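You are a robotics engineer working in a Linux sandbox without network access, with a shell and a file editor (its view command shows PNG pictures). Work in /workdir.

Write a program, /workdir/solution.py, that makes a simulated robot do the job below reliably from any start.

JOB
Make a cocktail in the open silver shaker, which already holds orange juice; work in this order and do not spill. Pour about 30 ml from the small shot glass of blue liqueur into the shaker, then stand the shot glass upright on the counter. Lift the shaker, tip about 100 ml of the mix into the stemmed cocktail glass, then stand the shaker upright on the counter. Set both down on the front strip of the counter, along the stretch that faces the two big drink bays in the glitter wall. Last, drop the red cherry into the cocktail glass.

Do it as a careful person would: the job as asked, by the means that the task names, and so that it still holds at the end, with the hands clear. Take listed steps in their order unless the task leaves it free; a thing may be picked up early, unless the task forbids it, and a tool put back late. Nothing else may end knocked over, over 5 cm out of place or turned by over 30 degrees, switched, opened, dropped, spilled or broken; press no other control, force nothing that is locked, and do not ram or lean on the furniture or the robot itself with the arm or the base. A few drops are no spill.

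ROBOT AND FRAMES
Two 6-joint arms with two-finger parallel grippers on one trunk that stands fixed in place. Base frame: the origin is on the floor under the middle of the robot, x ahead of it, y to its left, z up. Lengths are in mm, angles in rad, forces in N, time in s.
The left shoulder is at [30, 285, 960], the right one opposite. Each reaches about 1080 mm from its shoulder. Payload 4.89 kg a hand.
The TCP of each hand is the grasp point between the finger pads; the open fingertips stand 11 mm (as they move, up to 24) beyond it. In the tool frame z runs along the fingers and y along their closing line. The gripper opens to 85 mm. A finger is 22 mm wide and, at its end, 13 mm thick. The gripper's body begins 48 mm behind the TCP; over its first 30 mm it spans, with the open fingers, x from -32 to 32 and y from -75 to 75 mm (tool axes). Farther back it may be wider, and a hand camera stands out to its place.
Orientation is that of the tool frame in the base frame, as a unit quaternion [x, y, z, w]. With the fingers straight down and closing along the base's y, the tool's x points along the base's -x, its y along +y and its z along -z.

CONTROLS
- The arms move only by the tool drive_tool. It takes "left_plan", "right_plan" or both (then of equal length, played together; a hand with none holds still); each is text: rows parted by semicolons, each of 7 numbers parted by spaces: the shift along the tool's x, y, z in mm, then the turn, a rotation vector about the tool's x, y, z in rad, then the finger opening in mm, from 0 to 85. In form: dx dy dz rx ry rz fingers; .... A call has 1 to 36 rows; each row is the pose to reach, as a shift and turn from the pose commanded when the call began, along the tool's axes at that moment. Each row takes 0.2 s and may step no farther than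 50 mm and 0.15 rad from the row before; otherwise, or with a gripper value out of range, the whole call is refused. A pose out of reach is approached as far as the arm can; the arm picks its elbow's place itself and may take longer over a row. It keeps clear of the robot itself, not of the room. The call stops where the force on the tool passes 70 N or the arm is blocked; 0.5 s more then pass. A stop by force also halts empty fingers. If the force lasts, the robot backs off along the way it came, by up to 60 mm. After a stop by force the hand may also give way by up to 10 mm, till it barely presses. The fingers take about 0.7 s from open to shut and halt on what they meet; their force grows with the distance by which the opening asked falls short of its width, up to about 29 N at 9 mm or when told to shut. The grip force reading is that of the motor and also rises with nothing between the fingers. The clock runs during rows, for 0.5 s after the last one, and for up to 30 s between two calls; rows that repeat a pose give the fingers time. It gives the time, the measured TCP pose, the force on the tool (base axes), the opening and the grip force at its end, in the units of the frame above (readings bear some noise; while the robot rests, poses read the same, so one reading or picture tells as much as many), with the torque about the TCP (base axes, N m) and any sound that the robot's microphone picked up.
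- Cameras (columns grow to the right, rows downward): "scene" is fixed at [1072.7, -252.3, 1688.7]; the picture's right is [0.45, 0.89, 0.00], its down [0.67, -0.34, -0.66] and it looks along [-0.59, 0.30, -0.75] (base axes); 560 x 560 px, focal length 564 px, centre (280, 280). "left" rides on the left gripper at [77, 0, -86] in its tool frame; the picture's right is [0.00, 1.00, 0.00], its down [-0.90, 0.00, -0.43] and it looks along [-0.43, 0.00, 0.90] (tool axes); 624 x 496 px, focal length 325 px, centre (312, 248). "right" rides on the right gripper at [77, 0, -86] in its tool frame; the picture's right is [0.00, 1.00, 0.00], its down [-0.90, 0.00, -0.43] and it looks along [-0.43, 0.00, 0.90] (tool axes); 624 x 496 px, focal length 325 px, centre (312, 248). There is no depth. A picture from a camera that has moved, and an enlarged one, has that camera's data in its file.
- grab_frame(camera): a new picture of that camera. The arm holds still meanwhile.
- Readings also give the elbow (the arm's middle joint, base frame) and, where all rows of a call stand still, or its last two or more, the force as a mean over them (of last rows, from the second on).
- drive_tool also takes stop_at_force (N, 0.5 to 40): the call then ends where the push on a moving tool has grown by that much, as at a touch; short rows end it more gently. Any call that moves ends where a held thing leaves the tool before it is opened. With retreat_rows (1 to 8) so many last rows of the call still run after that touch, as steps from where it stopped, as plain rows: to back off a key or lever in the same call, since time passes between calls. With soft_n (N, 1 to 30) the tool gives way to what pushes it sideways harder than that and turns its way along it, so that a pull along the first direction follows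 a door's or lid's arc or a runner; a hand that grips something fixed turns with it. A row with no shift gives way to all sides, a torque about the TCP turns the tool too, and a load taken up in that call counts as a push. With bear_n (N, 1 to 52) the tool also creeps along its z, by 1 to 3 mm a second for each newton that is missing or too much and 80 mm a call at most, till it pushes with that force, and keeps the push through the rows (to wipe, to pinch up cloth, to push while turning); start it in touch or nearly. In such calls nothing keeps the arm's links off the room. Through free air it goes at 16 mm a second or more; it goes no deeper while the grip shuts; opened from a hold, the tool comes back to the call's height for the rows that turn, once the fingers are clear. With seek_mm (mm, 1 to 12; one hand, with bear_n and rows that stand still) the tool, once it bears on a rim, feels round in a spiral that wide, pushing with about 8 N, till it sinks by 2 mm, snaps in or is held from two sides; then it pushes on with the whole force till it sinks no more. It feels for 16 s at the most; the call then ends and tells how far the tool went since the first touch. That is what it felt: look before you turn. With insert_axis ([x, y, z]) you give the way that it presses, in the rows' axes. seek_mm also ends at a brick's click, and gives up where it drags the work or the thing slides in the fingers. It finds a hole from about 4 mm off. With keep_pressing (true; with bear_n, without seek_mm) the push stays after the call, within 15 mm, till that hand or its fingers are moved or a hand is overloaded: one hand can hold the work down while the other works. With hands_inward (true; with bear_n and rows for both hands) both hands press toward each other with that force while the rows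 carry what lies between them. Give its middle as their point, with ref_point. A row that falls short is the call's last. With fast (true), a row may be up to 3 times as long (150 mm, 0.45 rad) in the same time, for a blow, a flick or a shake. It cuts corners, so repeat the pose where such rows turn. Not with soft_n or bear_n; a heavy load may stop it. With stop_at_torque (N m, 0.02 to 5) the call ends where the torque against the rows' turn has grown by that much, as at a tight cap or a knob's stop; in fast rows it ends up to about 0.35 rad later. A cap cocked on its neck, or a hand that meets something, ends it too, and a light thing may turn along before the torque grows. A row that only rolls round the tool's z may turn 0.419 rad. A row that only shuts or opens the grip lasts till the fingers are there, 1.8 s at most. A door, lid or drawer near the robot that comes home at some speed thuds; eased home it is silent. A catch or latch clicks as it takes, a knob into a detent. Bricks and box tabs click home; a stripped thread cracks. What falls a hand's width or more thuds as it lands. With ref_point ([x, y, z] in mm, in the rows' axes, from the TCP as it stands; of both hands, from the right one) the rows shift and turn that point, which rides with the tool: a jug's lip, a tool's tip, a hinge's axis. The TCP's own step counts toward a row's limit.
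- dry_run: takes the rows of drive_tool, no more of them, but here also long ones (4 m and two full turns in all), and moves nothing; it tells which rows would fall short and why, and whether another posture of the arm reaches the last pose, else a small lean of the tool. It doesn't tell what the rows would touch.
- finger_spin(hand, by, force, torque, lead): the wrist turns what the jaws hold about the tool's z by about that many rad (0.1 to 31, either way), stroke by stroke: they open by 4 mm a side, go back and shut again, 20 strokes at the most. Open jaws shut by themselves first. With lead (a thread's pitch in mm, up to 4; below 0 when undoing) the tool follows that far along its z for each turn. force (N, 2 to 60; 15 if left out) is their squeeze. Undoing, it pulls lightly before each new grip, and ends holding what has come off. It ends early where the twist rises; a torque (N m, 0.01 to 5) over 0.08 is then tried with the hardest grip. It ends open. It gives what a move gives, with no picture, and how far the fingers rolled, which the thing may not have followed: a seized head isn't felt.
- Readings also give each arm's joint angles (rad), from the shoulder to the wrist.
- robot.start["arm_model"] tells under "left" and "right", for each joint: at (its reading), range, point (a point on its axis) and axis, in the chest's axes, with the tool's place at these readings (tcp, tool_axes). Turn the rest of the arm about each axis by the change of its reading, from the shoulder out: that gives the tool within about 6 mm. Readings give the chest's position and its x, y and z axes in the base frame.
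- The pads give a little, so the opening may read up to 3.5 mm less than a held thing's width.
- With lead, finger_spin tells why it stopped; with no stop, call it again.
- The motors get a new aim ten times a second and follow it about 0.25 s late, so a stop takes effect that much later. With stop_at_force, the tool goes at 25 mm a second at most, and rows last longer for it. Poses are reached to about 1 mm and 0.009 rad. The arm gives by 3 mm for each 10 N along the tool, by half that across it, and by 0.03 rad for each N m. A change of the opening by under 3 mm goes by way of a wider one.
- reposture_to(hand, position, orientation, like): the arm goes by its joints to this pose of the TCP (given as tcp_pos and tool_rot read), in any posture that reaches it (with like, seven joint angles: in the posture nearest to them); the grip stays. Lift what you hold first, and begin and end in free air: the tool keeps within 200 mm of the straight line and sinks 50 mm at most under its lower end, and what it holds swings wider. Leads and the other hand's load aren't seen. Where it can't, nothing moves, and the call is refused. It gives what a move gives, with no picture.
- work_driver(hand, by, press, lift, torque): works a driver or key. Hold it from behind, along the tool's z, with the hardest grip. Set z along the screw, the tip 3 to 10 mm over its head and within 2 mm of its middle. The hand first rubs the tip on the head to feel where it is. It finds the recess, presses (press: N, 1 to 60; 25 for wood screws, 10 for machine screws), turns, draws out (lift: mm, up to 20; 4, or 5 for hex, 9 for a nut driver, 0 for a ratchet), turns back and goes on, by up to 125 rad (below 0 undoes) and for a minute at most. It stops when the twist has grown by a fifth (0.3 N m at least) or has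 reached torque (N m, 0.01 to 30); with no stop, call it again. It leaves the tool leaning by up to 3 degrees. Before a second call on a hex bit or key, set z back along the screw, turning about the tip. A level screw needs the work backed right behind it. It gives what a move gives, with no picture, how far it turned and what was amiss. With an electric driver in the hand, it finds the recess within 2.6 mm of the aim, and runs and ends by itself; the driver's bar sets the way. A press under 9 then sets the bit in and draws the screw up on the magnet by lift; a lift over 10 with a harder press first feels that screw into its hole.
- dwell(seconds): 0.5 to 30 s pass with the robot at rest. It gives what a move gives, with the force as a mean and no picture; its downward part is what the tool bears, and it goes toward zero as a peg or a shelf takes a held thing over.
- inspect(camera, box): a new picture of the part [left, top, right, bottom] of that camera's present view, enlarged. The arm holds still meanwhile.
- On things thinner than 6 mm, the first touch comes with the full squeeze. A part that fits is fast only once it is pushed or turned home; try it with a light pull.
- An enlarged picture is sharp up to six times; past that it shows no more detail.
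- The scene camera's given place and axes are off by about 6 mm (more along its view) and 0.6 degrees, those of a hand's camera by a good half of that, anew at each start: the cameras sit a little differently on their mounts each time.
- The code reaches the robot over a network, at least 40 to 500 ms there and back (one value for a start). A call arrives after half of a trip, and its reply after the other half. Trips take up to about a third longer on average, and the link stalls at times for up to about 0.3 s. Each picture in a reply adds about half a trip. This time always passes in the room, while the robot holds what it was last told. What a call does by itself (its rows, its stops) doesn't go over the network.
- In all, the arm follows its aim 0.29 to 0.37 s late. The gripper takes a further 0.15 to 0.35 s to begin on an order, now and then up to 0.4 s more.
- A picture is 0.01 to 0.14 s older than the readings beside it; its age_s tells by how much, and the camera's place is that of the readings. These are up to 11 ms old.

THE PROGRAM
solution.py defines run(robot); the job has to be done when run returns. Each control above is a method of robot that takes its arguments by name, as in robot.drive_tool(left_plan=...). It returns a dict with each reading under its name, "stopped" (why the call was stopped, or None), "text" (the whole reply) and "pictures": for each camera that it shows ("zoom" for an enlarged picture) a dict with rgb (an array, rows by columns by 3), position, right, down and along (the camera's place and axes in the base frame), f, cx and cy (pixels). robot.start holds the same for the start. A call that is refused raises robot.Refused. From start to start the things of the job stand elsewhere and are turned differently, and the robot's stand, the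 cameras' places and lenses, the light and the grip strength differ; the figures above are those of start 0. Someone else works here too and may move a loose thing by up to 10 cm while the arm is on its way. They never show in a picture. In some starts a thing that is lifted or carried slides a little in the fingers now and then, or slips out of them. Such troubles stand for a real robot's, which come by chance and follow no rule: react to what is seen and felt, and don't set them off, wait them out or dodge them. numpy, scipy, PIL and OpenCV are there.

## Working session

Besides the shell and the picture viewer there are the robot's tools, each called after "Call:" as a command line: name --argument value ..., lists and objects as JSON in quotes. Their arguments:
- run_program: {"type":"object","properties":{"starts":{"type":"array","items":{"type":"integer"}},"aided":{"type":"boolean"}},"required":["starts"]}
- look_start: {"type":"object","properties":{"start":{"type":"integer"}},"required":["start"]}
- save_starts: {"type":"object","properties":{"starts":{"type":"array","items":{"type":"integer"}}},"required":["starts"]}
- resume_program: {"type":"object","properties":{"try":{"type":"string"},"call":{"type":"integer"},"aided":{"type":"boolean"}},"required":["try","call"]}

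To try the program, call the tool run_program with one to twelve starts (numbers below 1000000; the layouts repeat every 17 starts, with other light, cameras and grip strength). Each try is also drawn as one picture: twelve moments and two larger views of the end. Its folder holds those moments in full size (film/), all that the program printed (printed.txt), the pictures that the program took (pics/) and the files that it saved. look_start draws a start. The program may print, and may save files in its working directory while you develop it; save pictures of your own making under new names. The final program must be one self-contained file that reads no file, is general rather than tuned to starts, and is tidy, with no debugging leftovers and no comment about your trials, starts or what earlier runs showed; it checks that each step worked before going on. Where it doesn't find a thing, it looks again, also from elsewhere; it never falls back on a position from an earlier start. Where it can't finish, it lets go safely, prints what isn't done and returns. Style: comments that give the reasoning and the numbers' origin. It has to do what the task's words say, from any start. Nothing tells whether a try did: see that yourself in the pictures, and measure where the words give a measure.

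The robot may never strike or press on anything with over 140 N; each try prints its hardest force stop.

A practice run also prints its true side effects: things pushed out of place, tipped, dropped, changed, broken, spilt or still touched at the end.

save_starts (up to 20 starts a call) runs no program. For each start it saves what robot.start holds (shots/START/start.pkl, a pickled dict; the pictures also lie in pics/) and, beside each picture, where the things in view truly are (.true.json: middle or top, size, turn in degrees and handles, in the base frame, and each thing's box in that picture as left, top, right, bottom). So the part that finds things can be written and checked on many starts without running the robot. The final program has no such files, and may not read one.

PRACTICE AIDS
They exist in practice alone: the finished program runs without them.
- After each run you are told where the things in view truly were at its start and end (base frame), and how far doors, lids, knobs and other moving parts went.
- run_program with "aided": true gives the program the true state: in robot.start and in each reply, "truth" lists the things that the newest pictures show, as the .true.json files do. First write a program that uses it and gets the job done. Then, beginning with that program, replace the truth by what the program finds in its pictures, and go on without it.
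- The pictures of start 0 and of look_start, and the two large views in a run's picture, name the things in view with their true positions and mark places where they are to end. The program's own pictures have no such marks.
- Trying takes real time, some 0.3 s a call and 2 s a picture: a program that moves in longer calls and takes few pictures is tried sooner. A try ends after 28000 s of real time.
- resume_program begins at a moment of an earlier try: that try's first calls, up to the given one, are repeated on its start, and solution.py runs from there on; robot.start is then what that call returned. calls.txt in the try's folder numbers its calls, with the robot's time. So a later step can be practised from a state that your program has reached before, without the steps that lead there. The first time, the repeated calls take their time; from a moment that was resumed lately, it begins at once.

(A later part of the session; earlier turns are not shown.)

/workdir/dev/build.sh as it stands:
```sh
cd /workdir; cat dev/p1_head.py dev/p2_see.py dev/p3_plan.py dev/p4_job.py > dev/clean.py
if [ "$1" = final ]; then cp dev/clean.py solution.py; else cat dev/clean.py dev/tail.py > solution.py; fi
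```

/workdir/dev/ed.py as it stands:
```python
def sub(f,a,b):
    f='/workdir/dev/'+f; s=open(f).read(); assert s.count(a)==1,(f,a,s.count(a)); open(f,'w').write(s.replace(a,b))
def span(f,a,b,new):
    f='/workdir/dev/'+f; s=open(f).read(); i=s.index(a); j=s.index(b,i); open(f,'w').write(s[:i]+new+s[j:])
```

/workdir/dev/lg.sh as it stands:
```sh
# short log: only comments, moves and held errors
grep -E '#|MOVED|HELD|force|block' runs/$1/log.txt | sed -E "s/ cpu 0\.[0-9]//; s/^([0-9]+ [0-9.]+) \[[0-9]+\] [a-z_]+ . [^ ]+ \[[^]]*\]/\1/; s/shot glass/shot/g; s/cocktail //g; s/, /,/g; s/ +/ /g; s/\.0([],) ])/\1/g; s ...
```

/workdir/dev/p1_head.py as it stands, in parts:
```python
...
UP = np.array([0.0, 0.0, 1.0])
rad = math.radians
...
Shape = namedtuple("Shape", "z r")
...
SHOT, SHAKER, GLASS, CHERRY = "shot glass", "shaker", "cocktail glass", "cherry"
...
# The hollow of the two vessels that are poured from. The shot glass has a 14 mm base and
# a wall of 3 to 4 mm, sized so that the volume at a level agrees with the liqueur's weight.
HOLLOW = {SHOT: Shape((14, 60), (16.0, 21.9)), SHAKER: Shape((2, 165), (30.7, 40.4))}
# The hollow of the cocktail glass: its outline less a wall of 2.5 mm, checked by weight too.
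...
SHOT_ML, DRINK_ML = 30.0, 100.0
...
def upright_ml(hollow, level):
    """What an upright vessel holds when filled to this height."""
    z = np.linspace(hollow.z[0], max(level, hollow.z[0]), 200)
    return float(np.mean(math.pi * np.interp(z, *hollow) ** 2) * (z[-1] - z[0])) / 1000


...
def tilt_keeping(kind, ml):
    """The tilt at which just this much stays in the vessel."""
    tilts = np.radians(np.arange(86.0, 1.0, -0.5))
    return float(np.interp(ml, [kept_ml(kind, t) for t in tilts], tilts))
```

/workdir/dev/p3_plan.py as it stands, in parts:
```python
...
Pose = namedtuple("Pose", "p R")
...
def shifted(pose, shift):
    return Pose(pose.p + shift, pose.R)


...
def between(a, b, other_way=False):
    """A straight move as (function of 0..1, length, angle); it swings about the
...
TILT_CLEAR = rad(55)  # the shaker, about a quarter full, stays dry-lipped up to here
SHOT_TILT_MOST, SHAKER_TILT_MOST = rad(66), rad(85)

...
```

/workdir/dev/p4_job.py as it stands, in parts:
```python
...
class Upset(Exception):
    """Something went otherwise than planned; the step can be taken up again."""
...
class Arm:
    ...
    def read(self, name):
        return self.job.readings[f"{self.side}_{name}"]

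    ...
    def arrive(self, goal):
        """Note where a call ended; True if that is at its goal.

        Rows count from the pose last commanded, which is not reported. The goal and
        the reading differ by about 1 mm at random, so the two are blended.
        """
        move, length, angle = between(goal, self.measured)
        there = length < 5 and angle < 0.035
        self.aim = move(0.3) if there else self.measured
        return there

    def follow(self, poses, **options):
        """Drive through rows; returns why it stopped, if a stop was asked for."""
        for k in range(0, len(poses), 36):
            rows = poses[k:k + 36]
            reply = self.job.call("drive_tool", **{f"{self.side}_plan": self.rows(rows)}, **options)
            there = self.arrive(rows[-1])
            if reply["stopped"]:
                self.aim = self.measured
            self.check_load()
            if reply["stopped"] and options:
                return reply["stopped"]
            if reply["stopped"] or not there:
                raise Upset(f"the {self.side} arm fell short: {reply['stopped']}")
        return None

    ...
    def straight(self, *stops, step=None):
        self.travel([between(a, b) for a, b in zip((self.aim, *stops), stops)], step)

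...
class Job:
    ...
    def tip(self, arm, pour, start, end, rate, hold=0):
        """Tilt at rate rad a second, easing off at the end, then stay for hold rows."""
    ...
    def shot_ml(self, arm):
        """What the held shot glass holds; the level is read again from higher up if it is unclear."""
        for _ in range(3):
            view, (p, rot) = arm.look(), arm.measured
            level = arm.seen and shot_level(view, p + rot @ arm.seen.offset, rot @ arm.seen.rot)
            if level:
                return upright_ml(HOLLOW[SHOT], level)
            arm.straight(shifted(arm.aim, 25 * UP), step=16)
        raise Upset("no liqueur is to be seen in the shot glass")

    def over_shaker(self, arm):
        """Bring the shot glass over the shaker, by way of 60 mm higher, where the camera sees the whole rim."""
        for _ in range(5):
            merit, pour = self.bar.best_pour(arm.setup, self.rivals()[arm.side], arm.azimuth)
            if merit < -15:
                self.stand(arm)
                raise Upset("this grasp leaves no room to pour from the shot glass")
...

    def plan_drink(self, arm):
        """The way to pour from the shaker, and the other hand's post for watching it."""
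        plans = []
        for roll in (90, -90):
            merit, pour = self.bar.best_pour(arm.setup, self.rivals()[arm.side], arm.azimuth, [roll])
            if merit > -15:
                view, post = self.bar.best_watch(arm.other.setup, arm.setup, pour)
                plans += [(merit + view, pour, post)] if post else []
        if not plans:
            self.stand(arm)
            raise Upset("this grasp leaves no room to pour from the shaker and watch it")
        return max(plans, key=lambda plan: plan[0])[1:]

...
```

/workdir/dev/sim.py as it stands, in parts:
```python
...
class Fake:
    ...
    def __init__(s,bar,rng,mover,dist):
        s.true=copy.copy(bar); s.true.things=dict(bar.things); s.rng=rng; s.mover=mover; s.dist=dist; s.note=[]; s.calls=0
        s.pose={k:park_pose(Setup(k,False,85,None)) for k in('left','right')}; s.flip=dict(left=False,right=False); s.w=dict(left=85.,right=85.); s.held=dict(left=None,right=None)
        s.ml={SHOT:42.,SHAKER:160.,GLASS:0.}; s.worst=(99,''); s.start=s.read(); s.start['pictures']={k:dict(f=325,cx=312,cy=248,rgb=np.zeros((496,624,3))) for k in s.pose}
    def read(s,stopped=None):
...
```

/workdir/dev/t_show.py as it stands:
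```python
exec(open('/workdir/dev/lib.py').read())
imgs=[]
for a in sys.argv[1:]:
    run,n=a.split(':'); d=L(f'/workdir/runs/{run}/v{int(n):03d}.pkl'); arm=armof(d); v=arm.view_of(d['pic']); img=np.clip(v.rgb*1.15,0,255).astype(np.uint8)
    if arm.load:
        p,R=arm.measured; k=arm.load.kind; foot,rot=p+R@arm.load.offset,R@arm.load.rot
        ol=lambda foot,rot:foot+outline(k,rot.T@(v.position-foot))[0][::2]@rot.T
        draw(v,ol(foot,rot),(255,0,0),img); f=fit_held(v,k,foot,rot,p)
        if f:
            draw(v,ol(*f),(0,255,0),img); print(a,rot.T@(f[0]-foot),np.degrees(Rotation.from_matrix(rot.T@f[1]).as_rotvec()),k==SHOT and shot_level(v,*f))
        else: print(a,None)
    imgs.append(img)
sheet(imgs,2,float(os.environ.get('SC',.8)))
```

```bash
cd /workdir && grep -n -A22 "best_grasp ('cherry" runs/020_start122/log.txt | sed -E 's/\[[0-9]+\] //; s/\/(new|travel|follow)//g; s/\.0([],])/\1/g' | cut -c1-150 | head -24; sed -i 's/f=fit_held(v,k,foot,rot,p)/arm.grasped=None; arm.see_load(v); f=arm.seen and (p+R@arm.seen.offset,R@arm.seen.rot)/; s/imgs.append(img)/imgs.append(img[200:,170:460] if os.environ.get("C") else img)/; s/sheet(imgs,2,/sheet(imgs,4 if os.environ.get("C") else 2,/' dev/t_show.py; for r in 105 122 129 116; do grep -B1 'shot_ml [0-9]' runs/020_start$r/log.txt | grep grab | tail -1 | cut -d' ' -f1; done; C=1 SC=1 python3 dev/t_show.py 020_start105:31 020_start122:29 020_start129:29 020_start116:29
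```

```text
121:   # best_grasp ('cherry', 'right', [834, -213, 848], [0.17, 0.12, -0.98], 5.4) cpu 0.3
122-84 173.9 drive l garnish/take/park [517, 343, 1150] 85.2   
123-85 178.5 drive r garnish/take/go [816, -228, 930] 48.4   
124:   # best_grasp ('cherry', 'right', [834, -213, 848], [0.17, 0.12, -0.98], 5.4) cpu 0.3
125-86 179.9 drive r garnish/take/go [821, -222, 931] 48.4   
126-87 179.9 grab_ r garnish/take/look [821, -222, 931] 48.4   
127-   # spot ('cherry', True, [1, 1.3]) cpu 0.0
128-88 181.7 drive r garnish/take/close_in/straight [829, -211, 876] 48.4   
129-89 181.7 grab_ r garnish/take/close_in/still_there/look [829, -211, 876] 48.4   
130-   # sight ('cherry', [-0.8, -1]) cpu 0.0
131-90 184.0 drive r garnish/take/close_in/feel [832, -208, 848] 48.4   
132-91 184.0 grab_ r garnish/take/close_in/still_there/look [832, -208, 848] 48.4   
133-   # sight ('cherry', [-1.1, -1.1]) cpu 0.0
134-92 186.6 drive r garnish/take/fingers [832, -208, 848] 20.0   
135-93 188.3 drive r garnish/take/straight [826, -213, 892] 20.0   
136-94 188.3 grab_ r garnish/take/look [826, -213, 892] 20.0   
137-95 191.2 drive r garnish/drop_cherry/go [701, -216, 1046] 20.0   
138-96 191.2 grab_ r garnish/drop_cherry/look [701, -216, 1046] 20.0    HELD cherry err [-4.1, -0.3, -0.8] tilt 12 vs 12
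139-   # spot ('cocktail glass', True, [-0.1, 0.4]) cpu 0.0
140-97 195.5 drive r garnish/drop_cherry/feel [699, -218, 976] 20.0   
141-98 195.5 grab_ r garnish/drop_cherry/still_there/look [699, -218, 976] 20.0   
142-   # sight ('cocktail glass', [-2, -0.8]) cpu 0.0
143-99 197.9 drive r garnish/drop_cherry/fingers [698, -218, 976] 36.2   
144-100 199.8 drive r garnish/drop_cherry/straight [699, -218, 1068] 36.2   
31
29
20
29
020_start105:31 [ 2. -0.  0.] [ 0. -2. -0.] 32.0
020_start122:29 [ 7.9  0.  -0.2] [ 0. -8.  0.] 30.75
020_start129:29 [ 0.9  0.  -0.1] [ 0. -1. -0.] 22.75
020_start116:29 [0. 0. 0.] [ 0. -0. -0.] 30.25
```

View /workdir/pics/m.png

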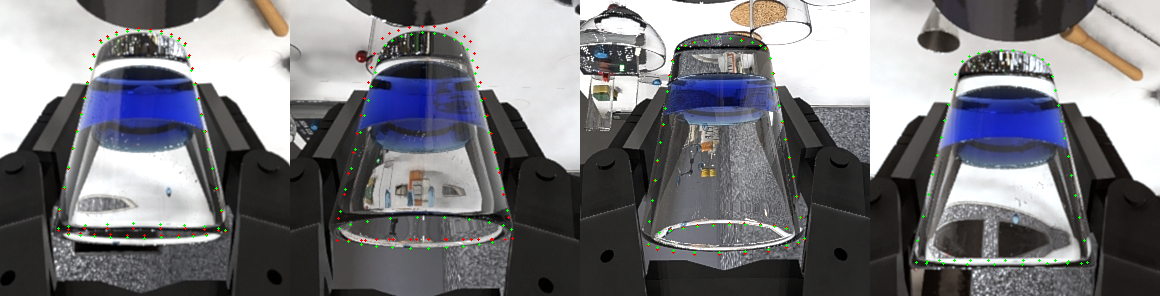

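```bash
cd /workdir && python3 - <<'E'
exec(open('dev/ed.py').read())
sub('p1_head.py','''# a wall of 3 to 4 mm, sized so that the volume at a level agrees with the liqueur's weight.
HOLLOW = {SHOT: Shape((14, 60), (16.0, 21.9)),''','''# a wall of 3 to 4 mm, sized so that a full shot is 40 ml, as its weight tells.
HOLLOW = {SHOT: Shape((14, 60), (15.7, 21.5)),''')
sub('p3_plan.py','SHOT_TILT_MOST, SHAKER_TILT_MOST = rad(66), rad(85)','SHOT_TILT_MOST, SHAKER_TILT_MOST = rad(69), rad(85)')
span('p4_job.py','''        Rows count from the pose last commanded''','    def follow(','''        Rows count from the pose last commanded, which is not reported, so the goal and the
        reading are blended. The reading is off by about 1 mm at random; the goal by up to
        0.009 rad times the way gone, so after a long way the reading counts for more.
        """
        way = np.linalg.norm(goal.p - self.aim.p)
        move, length, angle = between(goal, self.measured)
        there = length < 5 + 0.01 * way and angle < 0.035
        self.aim = Pose(move(min(0.3 + way / 700, 0.9)).p, move(0.3).R) if there else self.measured
        return there

''')
span('p4_job.py','''        for _ in range(3):
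            self.poured[SHOT] = self.shot_had - has''','    def plan_drink','''        for _ in range(3):
            if self.shot_had - has > SHOT_ML - 3.5:  # the level is read to about 1.5 ml
                break
            pour, tilt = self.over_shaker(arm), min(tilt_keeping(SHOT, rest), SHOT_TILT_MOST)
            self.tip(arm, pour, 0.0, tilt, rad(14), hold=10)
            self.tip(arm, pour, tilt, 0.0, rad(25), hold=5)  # the last drops fall from its foot
            arm.straight(shifted(arm.aim, 40 * UP), step=16)
            has = self.shot_ml(arm)
            rest -= 0.5 * (SHOT_ML - (self.shot_had - has))  # the rest of a shortfall is the slow flow's
        self.poured[SHOT] = self.shot_had - has
        if self.poured[SHOT] < SHOT_ML - 7:
            raise Upset("too little liqueur ran out")

''')
sub('sim.py','s.ml={SHOT:42.','s.ml={SHOT:40.')
E
OMP_NUM_THREADS=1 python3 dev/sim.py "[]" "[0,1,2,6]" | cut -c1-250; sh dev/build.sh; python3 -c "
exec(open('dev/p1_head.py').read())
print([(m,round(math.degrees(tilt_keeping(SHOT,m)),1)) for m in (6,7,8,9,10,12)], upright_ml(HOLLOW[SHOT],52.7))"
```

```text
L10 s0 BAD d250 [] (-0.4, 'things', 'pour_shot/tip') calls 52 cpu 7 []
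L10 s1 BAD d150 ['shot->[827, 122]'] (-0.4, 'things', 'pour_shot/tip') calls 54 cpu 8 []
L10 s2 BAD d110 ['shak->[934, -17]'] (-0.4, 'things', 'pour_shot/tip') calls 55 cpu 8 []
L10 s6 BAD d110 ['shak->[939, 9]'] (-0.4, 'things', 'pour_shot/tip') calls 55 cpu 8 []
L14 s6 BAD d150 ['shak->[906, 81]'] (-0.6, 'things', 'pour_shot/tip') calls 55 cpu 9 []
63 of 68
[(6, 68.1), (7, 66.5), (8, 65.0), (9, 63.6), (10, 62.2), (12, 59.6)] 40.249647731146396
```

Call:
run_program --starts '[204,206,208,210,212,215,217,220,222,224,228,230]'

```text
start 204: the program ran to its end; ended at 250 s after 98 calls; force stops 0; side effects: none; picture: runs/021_start204/film.png
truly, at the start (base frame, mm): shot glass middle [620.0, 270.0, 850.0], turned -95.0 degrees; cocktail shaker middle [631.0, 150.0, 903.0], turned 101.0 degrees; bar counter front top [780.0, 300.0, 820.0], turned -90.0 degrees; cocktail glass middle [717.0, -71.0, 890.0], turned 85.0 degrees; cocktail cherry middle [745.0, -190.0, 829.0], turned 44.0 degrees
truly, at the end (base frame, mm): shot glass middle [672.0, 374.0, 850.0], turned -90.0 degrees; cocktail shaker middle [773.0, 197.0, 903.0], turned 93.0 degrees; bar counter front top [780.0, 300.0, 820.0], turned -90.0 degrees; cocktail glass middle [717.0, -71.0, 890.0], turned 85.0 degrees; cocktail cherry middle [716.0, -78.0, 922.0], turned 11.0 degrees; soda button middle [715.0, -490.0, 861.0], slid to -0.0 (shut 0.0, open 4.0)
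truly, parts that move: soda button slides from 0 (shut) to 4 (open) mm: -0 at the start, -0 to -0 on the way, -0 at the end; cola button slides from 0 (shut) to 4 (open) mm: -0 at the start, -0 to -0 on the way, -0 at the end; top tool unit drawer slides from 0 (shut) to 475 (open) mm: 0 at the start, 0 to 0 on the way, 0 at the end; second tool unit drawer slides from 0 (shut) to 475 (open) mm: 0 at the start, 0 to 0 on the way, 0 at the end
Poured 29 ml of liqueur and 94 ml of the mix.

start 206: the program ran to its end; ended at 252 s after 107 calls; force stops 0; side effects: none; picture: runs/021_start206/film.png
truly, at the start (base frame, mm): shot glass middle [724.0, 185.0, 850.0], turned 174.0 degrees; cocktail shaker middle [567.0, 3.0, 903.0], turned 103.0 degrees; bar counter front top [730.0, 300.0, 820.0], turned -90.0 degrees; cocktail glass middle [706.0, -120.0, 890.0], turned -1.0 degrees; cocktail cherry middle [547.0, -195.0, 829.0], turned -82.0 degrees
truly, at the end (base frame, mm): shot glass middle [639.0, 225.0, 850.0], turned 170.0 degrees; cocktail shaker middle [640.0, 99.0, 903.0], turned 113.0 degrees; cocktail glass middle [706.0, -120.0, 890.0], turned -1.0 degrees; soda button middle [665.0, -490.0, 861.0], slid to -0.0 (shut 0.0, open 4.0); cola button middle [665.0, -549.0, 861.0], slid to -0.0 (shut 0.0, open 4.0); bar spoon middle [805.0, 360.0, 824.0], turned -88.0 degrees; mixer main switch middle [660.0, -622.0, 866.0], turned to 90.0 degrees (shut 0.0, open 90.0)
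truly, parts that move: soda button slides from 0 (shut) to 4 (open) mm: -0 at the start, -0 to -0 on the way, -0 at the end; cola button slides from 0 (shut) to 4 (open) mm: -0 at the start, -0 to -0 on the way, -0 at the end; mixer main switch turns from 0 (shut) to 90 (open) degrees: 90 at the start, 90 to 90 on the way, 90 at the end; top tool unit drawer slides from 0 (shut) to 475 (open) mm: 0 at the start, 0 to 0 on the way, 0 at the end; second tool unit drawer slides from 0 (shut) to 475 (open) mm: 0 at the start, 0 to 0 on the way, 0 at the end; left stock cupboard door turns from 0 (shut) to 108 (open) degrees: 0 at the start, 0 to 0 on the way, 0 at the end
Poured 30 ml of liqueur and 97 ml of the mix.

start 208: the program ran to its end; ended at 227 s after 101 calls; force stops 0; side effects: none; picture: runs/021_start208/film.png
truly, at the start (base frame, mm): shot glass middle [792.0, 314.0, 850.0], turned 24.0 degrees; cocktail shaker middle [645.0, 182.0, 903.0], turned 156.0 degrees; bar counter front top [780.0, 350.0, 820.0], turned -90.0 degrees; cocktail glass middle [617.0, -43.0, 890.0], turned 87.0 degrees; cocktail cherry middle [620.0, -217.0, 829.0], turned -89.0 degrees
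truly, at the end (base frame, mm): shot glass middle [717.0, 400.0, 850.0], turned 26.0 degrees; cocktail shaker middle [756.0, 247.0, 903.0], turned 154.0 degrees; bar counter front top [780.0, 350.0, 820.0], turned -90.0 degrees; cocktail glass middle [617.0, -43.0, 890.0], turned 87.0 degrees; soda button middle [715.0, -440.0, 861.0], slid to -0.0 (shut 0.0, open 4.0); cola button middle [715.0, -499.0, 861.0], slid to -0.0 (shut 0.0, open 4.0)
truly, parts that move: cola button slides from 0 (shut) to 4 (open) mm: -0 at the start, -0 to -0 on the way, -0 at the end; mixer main switch turns from 0 (shut) to 90 (open) degrees: 90 at the start, 90 to 90 on the way, 90 at the end; soda button slides from 0 (shut) to 4 (open) mm: -0 at the start, -0 to -0 on the way, -0 at the end; top tool unit drawer slides from 0 (shut) to 475 (open) mm: 0 at the start, 0 to 0 on the way, 0 at the end; second tool unit drawer slides from 0 (shut) to 475 (open) mm: 0 at the start, 0 to 0 on the way, 0 at the end; left stock cupboard door turns from 0 (shut) to 108 (open) degrees: 0 at the start, 0 to 0 on the way, 0 at the end
Poured 30 ml of liqueur and 106 ml of the mix.

start 210: the program ran to its end; ended at 222 s after 101 calls; force stops 0; side effects: none; picture: runs/021_start210/film.png
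truly, at the start (base frame, mm): shot glass middle [748.0, 269.0, 850.0], turned -143.0 degrees; cocktail shaker middle [632.0, 91.0, 903.0], turned 37.0 degrees; bar counter front top [780.0, 300.0, 820.0], turned -90.0 degrees; cocktail glass middle [717.0, -143.0, 890.0], turned -14.0 degrees; cocktail cherry middle [785.0, -297.0, 829.0], turned -12.0 degrees
truly, at the end (base frame, mm): shot glass middle [733.0, 301.0, 850.0], turned -145.0 degrees; cocktail shaker middle [772.0, 176.0, 903.0], turned 47.0 degrees; cocktail glass middle [717.0, -143.0, 890.0], turned -14.0 degrees; cocktail cherry middle [717.0, -154.0, 923.0], turned 12.0 degrees; soda button middle [715.0, -490.0, 861.0], slid to -0.0 (shut 0.0, open 4.0)
truly, parts that move: soda button slides from 0 (shut) to 4 (open) mm: -0 at the start, -0 to -0 on the way, -0 at the end; cola button slides from 0 (shut) to 4 (open) mm: -0 at the start, -0 to -0 on the way, -0 at the end; top tool unit drawer slides from 0 (shut) to 475 (open) mm: 0 at the start, 0 to 0 on the way, 0 at the end; second tool unit drawer slides from 0 (shut) to 475 (open) mm: 0 at the start, 0 to 0 on the way, 0 at the end
Poured 31 ml of liqueur and 103 ml of the mix.

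start 212: the program ran to its end; ended at 253 s after 107 calls; force stops 0; side effects: none; picture: runs/021_start212/film.png
truly, at the start (base frame, mm): shot glass middle [709.0, 222.0, 850.0], turned -99.0 degrees; cocktail shaker middle [820.0, 102.0, 903.0], turned 76.0 degrees; bar counter front top [830.0, 350.0, 820.0], turned -90.0 degrees; cocktail glass middle [694.0, -197.0, 890.0], turned 145.0 degrees; cocktail cherry middle [917.0, -262.0, 829.0], turned 92.0 degrees
truly, at the end (base frame, mm): shot glass middle [758.0, 323.0, 850.0], turned -35.0 degrees; cocktail shaker middle [820.0, 0.0, 903.0], turned 54.0 degrees; cocktail glass middle [694.0, -197.0, 890.0], turned 145.0 degrees; cocktail cherry middle [689.0, -191.0, 922.0], turned 112.0 degrees
truly, parts that move: soda button slides from 0 (shut) to 4 (open) mm: -0 at the start, -0 to -0 on the way, -0 at the end; cola button slides from 0 (shut) to 4 (open) mm: -0 at the start, -0 to -0 on the way, -0 at the end; top tool unit drawer slides from 0 (shut) to 475 (open) mm: 0 at the start, 0 to 0 on the way, 0 at the end; second tool unit drawer slides from 0 (shut) to 475 (open) mm: 0 at the start, 0 to 0 on the way, 0 at the end
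Poured 31 ml of liqueur and 103 ml of the mix.

start 215: the program ran to its end; ended at 236 s after 102 calls; force stops 0; side effects: none; picture: runs/021_start215/film.png
truly, at the start (base frame, mm): shot glass middle [760.0, 505.0, 850.0], turned -110.0 degrees; cocktail shaker middle [819.0, 67.0, 903.0], turned 176.0 degrees; bar counter front top [830.0, 250.0, 820.0], turned -90.0 degrees; cocktail glass middle [717.0, -66.0, 890.0], turned 131.0 degrees; cocktail cherry middle [850.0, -312.0, 829.0], turned 145.0 degrees
truly, at the end (base frame, mm): shot glass middle [719.0, 273.0, 850.0], turned -69.0 degrees; cocktail shaker middle [780.0, 150.0, 903.0], turned -178.0 degrees; bar counter front top [830.0, 250.0, 820.0], turned -90.0 degrees; cocktail glass middle [717.0, -66.0, 890.0], turned 131.0 degrees
truly, parts that move: top tool unit drawer slides from 0 (shut) to 475 (open) mm: 0 at the start, 0 to 0 on the way, 0 at the end
Poured 30 ml of liqueur and 102 ml of the mix.

start 217: the program ran to its end; ended at 239 s after 104 calls; force stops 0; side effects: none; picture: runs/021_start217/film.png
truly, at the start (base frame, mm): shot glass middle [693.0, 286.0, 850.0], turned 151.0 degrees; cocktail shaker middle [629.0, 123.0, 903.0], turned 30.0 degrees; bar counter front top [780.0, 350.0, 820.0], turned -90.0 degrees; cocktail glass middle [624.0, -51.0, 890.0], turned -95.0 degrees; cocktail cherry middle [711.0, -81.0, 829.0], turned -44.0 degrees
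truly, at the end (base frame, mm): shot glass middle [674.0, 350.0, 850.0], turned 152.0 degrees; cocktail shaker middle [775.0, 150.0, 903.0], turned 17.0 degrees; cocktail glass middle [624.0, -51.0, 890.0], turned -95.0 degrees; cocktail cherry middle [620.0, -41.0, 923.0], turned -140.0 degrees; soda button middle [715.0, -440.0, 861.0], slid to -0.0 (shut 0.0, open 4.0); cola button middle [715.0, -499.0, 861.0], slid to -0.0 (shut 0.0, open 4.0)
truly, parts that move: soda button slides from 0 (shut) to 4 (open) mm: -0 at the start, -0 to -0 on the way, -0 at the end; cola button slides from 0 (shut) to 4 (open) mm: -0 at the start, -0 to -0 on the way, -0 at the end; mixer main switch turns from 0 (shut) to 90 (open) degrees: 90 at the start, 90 to 90 on the way, 90 at the end; top tool unit drawer slides from 0 (shut) to 475 (open) mm: 0 at the start, 0 to 0 on the way, 0 at the end; second tool unit drawer slides from 0 (shut) to 475 (open) mm: 0 at the start, 0 to 0 on the way, 0 at the end
Poured 30 ml of liqueur and 102 ml of the mix.

start 220: the program ran to its end; ended at 257 s after 107 calls; force stops 0; side effects: none; picture: runs/021_start220/film.png
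truly, at the start (base frame, mm): shot glass middle [792.0, 227.0, 850.0], turned 69.0 degrees; cocktail shaker middle [702.0, -5.0, 903.0], turned 100.0 degrees; bar counter front top [780.0, 350.0, 820.0], turned -90.0 degrees; cocktail glass middle [788.0, -129.0, 890.0], turned -5.0 degrees; cocktail cherry middle [641.0, -361.0, 829.0], turned -73.0 degrees
truly, at the end (base frame, mm): shot glass middle [693.0, 226.0, 850.0], turned 127.0 degrees; cocktail shaker middle [794.0, 102.0, 903.0], turned 115.0 degrees; bar counter front top [780.0, 350.0, 820.0], turned -90.0 degrees; cocktail glass middle [788.0, -129.0, 890.0], turned -5.0 degrees; soda button middle [715.0, -440.0, 861.0], slid to -0.0 (shut 0.0, open 4.0); cola button middle [715.0, -499.0, 861.0], slid to -0.0 (shut 0.0, open 4.0)
truly, parts that move: soda button slides from 0 (shut) to 4 (open) mm: -0 at the start, -0 to -0 on the way, -0 at the end; cola button slides from 0 (shut) to 4 (open) mm: -0 at the start, -0 to -0 on the way, -0 at the end; mixer main switch turns from 0 (shut) to 90 (open) degrees: 90 at the start, 90 to 90 on the way, 90 at the end; top tool unit drawer slides from 0 (shut) to 475 (open) mm: 0 at the start, 0 to 0 on the way, 0 at the end; second tool unit drawer slides from 0 (shut) to 475 (open) mm: 0 at the start, 0 to 0 on the way, 0 at the end
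Poured 28 ml of liqueur and 124 ml of the mix.

start 222: the program ran to its end; ended at 217 s after 100 calls; force stops 0; side effects: none; picture: runs/021_start222/film.png
truly, at the start (base frame, mm): shot glass middle [663.0, 138.0, 850.0], turned 85.0 degrees; cocktail shaker middle [748.0, 130.0, 903.0], turned -173.0 degrees; bar counter front top [780.0, 300.0, 820.0], turned -90.0 degrees; cocktail glass middle [668.0, -259.0, 890.0], turned -45.0 degrees; cocktail cherry middle [634.0, -125.0, 829.0], turned -2.0 degrees
truly, at the end (base frame, mm): cocktail shaker middle [806.0, 23.0, 903.0], turned 164.0 degrees; cocktail glass middle [668.0, -259.0, 890.0], turned -45.0 degrees; soda button middle [715.0, -490.0, 861.0], slid to -0.0 (shut 0.0, open 4.0)
truly, parts that move: soda button slides from 0 (shut) to 4 (open) mm: -0 at the start, -0 to -0 on the way, -0 at the end; cola button slides from 0 (shut) to 4 (open) mm: -0 at the start, -0 to -0 on the way, -0 at the end; top tool unit drawer slides from 0 (shut) to 475 (open) mm: 0 at the start, 0 to 0 on the way, 0 at the end; second tool unit drawer slides from 0 (shut) to 475 (open) mm: 0 at the start, 0 to 0 on the way, 0 at the end; mixer main switch turns from 0 (shut) to 90 (open) degrees: 90 at the start, 90 to 90 on the way, 90 at the end
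Poured 31 ml of liqueur and 100 ml of the mix.

start 224: the program ran to its end; ended at 266 s after 110 calls; force stops 0; side effects: none; picture: runs/021_start224/film.png
truly, at the start (base frame, mm): shot glass middle [628.0, 301.0, 850.0], turned 71.0 degrees; cocktail shaker middle [902.0, 147.0, 903.0], turned 92.0 degrees; bar counter front top [780.0, 300.0, 820.0], turned -90.0 degrees; cocktail glass middle [698.0, -219.0, 890.0], turned -84.0 degrees; cocktail cherry middle [834.0, -210.0, 829.0], turned 137.0 degrees
truly, at the end (base frame, mm): shot glass middle [706.0, 24.0, 850.0], turned 121.0 degrees; cocktail shaker middle [806.0, 99.0, 903.0], turned 65.0 degrees; bar counter front top [780.0, 300.0, 820.0], turned -90.0 degrees; cocktail glass middle [698.0, -219.0, 890.0], turned -84.0 degrees; cocktail cherry middle [691.0, -217.0, 922.0], turned 106.0 degrees; soda button middle [715.0, -490.0, 861.0], slid to -0.0 (shut 0.0, open 4.0)
truly, parts that move: soda button slides from 0 (shut) to 4 (open) mm: -0 at the start, -0 to -0 on the way, -0 at the end; cola button slides from 0 (shut) to 4 (open) mm: -0 at the start, -0 to -0 on the way, -0 at the end; top tool unit drawer slides from 0 (shut) to 475 (open) mm: 0 at the start, 0 to 0 on the way, 0 at the end; second tool unit drawer slides from 0 (shut) to 475 (open) mm: 0 at the start, 0 to 0 on the way, 0 at the end
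Poured 30 ml of liqueur and 94 ml of the mix.

start 228: the program ran to its end; ended at 225 s after 102 calls; force stops 0; side effects: none; picture: runs/021_start228/film.png
truly, at the start (base frame, mm): shot glass middle [937.0, 146.0, 850.0], turned 178.0 degrees; cocktail shaker middle [650.0, -7.0, 903.0], turned -139.0 degrees; bar counter front top [780.0, 250.0, 820.0], turned -90.0 degrees; cocktail glass middle [634.0, -213.0, 890.0], turned 85.0 degrees; cocktail cherry middle [839.0, -246.0, 829.0], turned 85.0 degrees
truly, at the end (base frame, mm): shot glass middle [676.0, 226.0, 850.0], turned -139.0 degrees; cocktail shaker middle [798.0, 50.0, 903.0], turned -131.0 degrees; bar counter front top [780.0, 250.0, 820.0], turned -90.0 degrees; cocktail glass middle [634.0, -213.0, 890.0], turned 85.0 degrees; cocktail cherry middle [621.0, -215.0, 923.0], turned 50.0 degrees
truly, parts that move: soda button slides from 0 (shut) to 4 (open) mm: -0 at the start, -0 to -0 on the way, -0 at the end; top tool unit drawer slides from 0 (shut) to 475 (open) mm: 0 at the start, 0 to 0 on the way, 0 at the end; second tool unit drawer slides from 0 (shut) to 475 (open) mm: 0 at the start, 0 to 0 on the way, 0 at the end; third tool unit drawer slides from 0 (shut) to 475 (open) mm: 0 at the start, 0 to 0 on the way, 0 at the end
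Poured 30 ml of liqueur and 105 ml of the mix.

start 230: the program ran to its end; ended at 284 s after 108 calls; force stops 0; side effects: none; picture: runs/021_start230/film.png
truly, at the start (base frame, mm): shot glass middle [618.0, 220.0, 850.0], turned 79.0 degrees; cocktail shaker middle [716.0, 10.0, 903.0], turned 160.0 degrees; bar counter front top [780.0, 250.0, 820.0], turned -90.0 degrees; cocktail glass middle [785.0, -350.0, 890.0], turned 95.0 degrees; cocktail cherry middle [824.0, -85.0, 829.0], turned -56.0 degrees
truly, at the end (base frame, mm): shot glass middle [706.0, 250.0, 850.0], turned 137.0 degrees; cocktail shaker middle [666.0, 75.0, 903.0], turned 165.0 degrees; bar counter front top [780.0, 250.0, 820.0], turned -90.0 degrees; cocktail glass middle [785.0, -350.0, 890.0], turned 95.0 degrees
truly, parts that move: soda button slides from 0 (shut) to 4 (open) mm: -0 at the start, -0 to -0 on the way, -0 at the end; top tool unit drawer slides from 0 (shut) to 475 (open) mm: 0 at the start, 0 to 0 on the way, 0 at the end; second tool unit drawer slides from 0 (shut) to 475 (open) mm: 0 at the start, 0 to 0 on the way, 0 at the end; cola button slides from 0 (shut) to 4 (open) mm: -0 at the start, -0 to -0 on the way, -0 at the end; mixer main switch turns from 0 (shut) to 90 (open) degrees: 90 at the start, 90 to 90 on the way, 90 at the end
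Poured 29 ml of liqueur and 98 ml of the mix.
```

```bash
cd /workdir && ls runs | tail -20 && wc -l dev/p*.py && sh dev/lg.sh 021_start220 100
```

```text
020_start105
020_start107
020_start116
020_start120
020_start122
020_start124
020_start127
020_start129
021_start204
021_start206
021_start208
021_start210
021_start212
021_start215
021_start217
021_start220
021_start222
021_start224
021_start228
021_start230
   96 dev/p1_head.py
  462 dev/p2_see.py
  492 dev/p3_plan.py
  687 dev/p4_job.py
 1737 total
survey (574,[-335,1075],4,[[793,226],[703,-6],[789,-130],[643,-362]]) cpu 6.9|best_grasp (shot,left,[793,226,853],[0.5,-0.04,-0.87],20)|spot (shot,True,[793.3,225.5])|sight (shot,[-0.7,0.8])|sight (shot,[-0.7,0.8])|shot_ml 39.7 cpu 2.3|spot (shaker,True,[702.7,-5.5])|sight (shaker,[-1,-0.4])|tip 64.1|tip 0.0|look (True,5.1) cpu 1.5|shot_ml 11.9 cpu 1.5|look (True,5.1) cpu 1.6|33 90 47.4 touch row 22|spot (shot,True,[693.8,225.9])|best_grasp (shaker,left,[703,-5,912],[0.92,-0.4,0],20)|spot (shaker,True,[701.9,-4.9])|sight (shaker,[-3.8,1.5])|plan_drink ([-29,-90],0)|spot (glass,True,[789.2,-128.7])|tip 55.0|read_glass 0.0|tip 62.0|read_glass 0.0|tip 67.1|look (True,10.2) cpu 1.3|read_glass 0.0|tip 71.5|read_glass 0.0|tip 76.0|read_glass 21.7|tip 81.1|read_glass 89.4|tip 81.3|look (True,10.4) cpu 1.9|read_glass 92.4|tip 81.5|read_glass 122.5|tip 55.0|tip 0.0|read_glass 124.2|look (True,11.7) cpu 2.0|86 214.3 72.4 touch row 24|spot (shaker,True,[792,101.3])|best_grasp (cherry,right,[643,-362,846],[0,-0,-1],16.1)|spot (cherry,True,[640,-362.8])|sight (cherry,[-0,0.1])|sight (cherry,[0.4,0.9])|spot (glass,True,[786.7,-128.7])|sight (glass,[-1.4,-0.2])|spot (glass,True,[786.8,-128.7])|
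```

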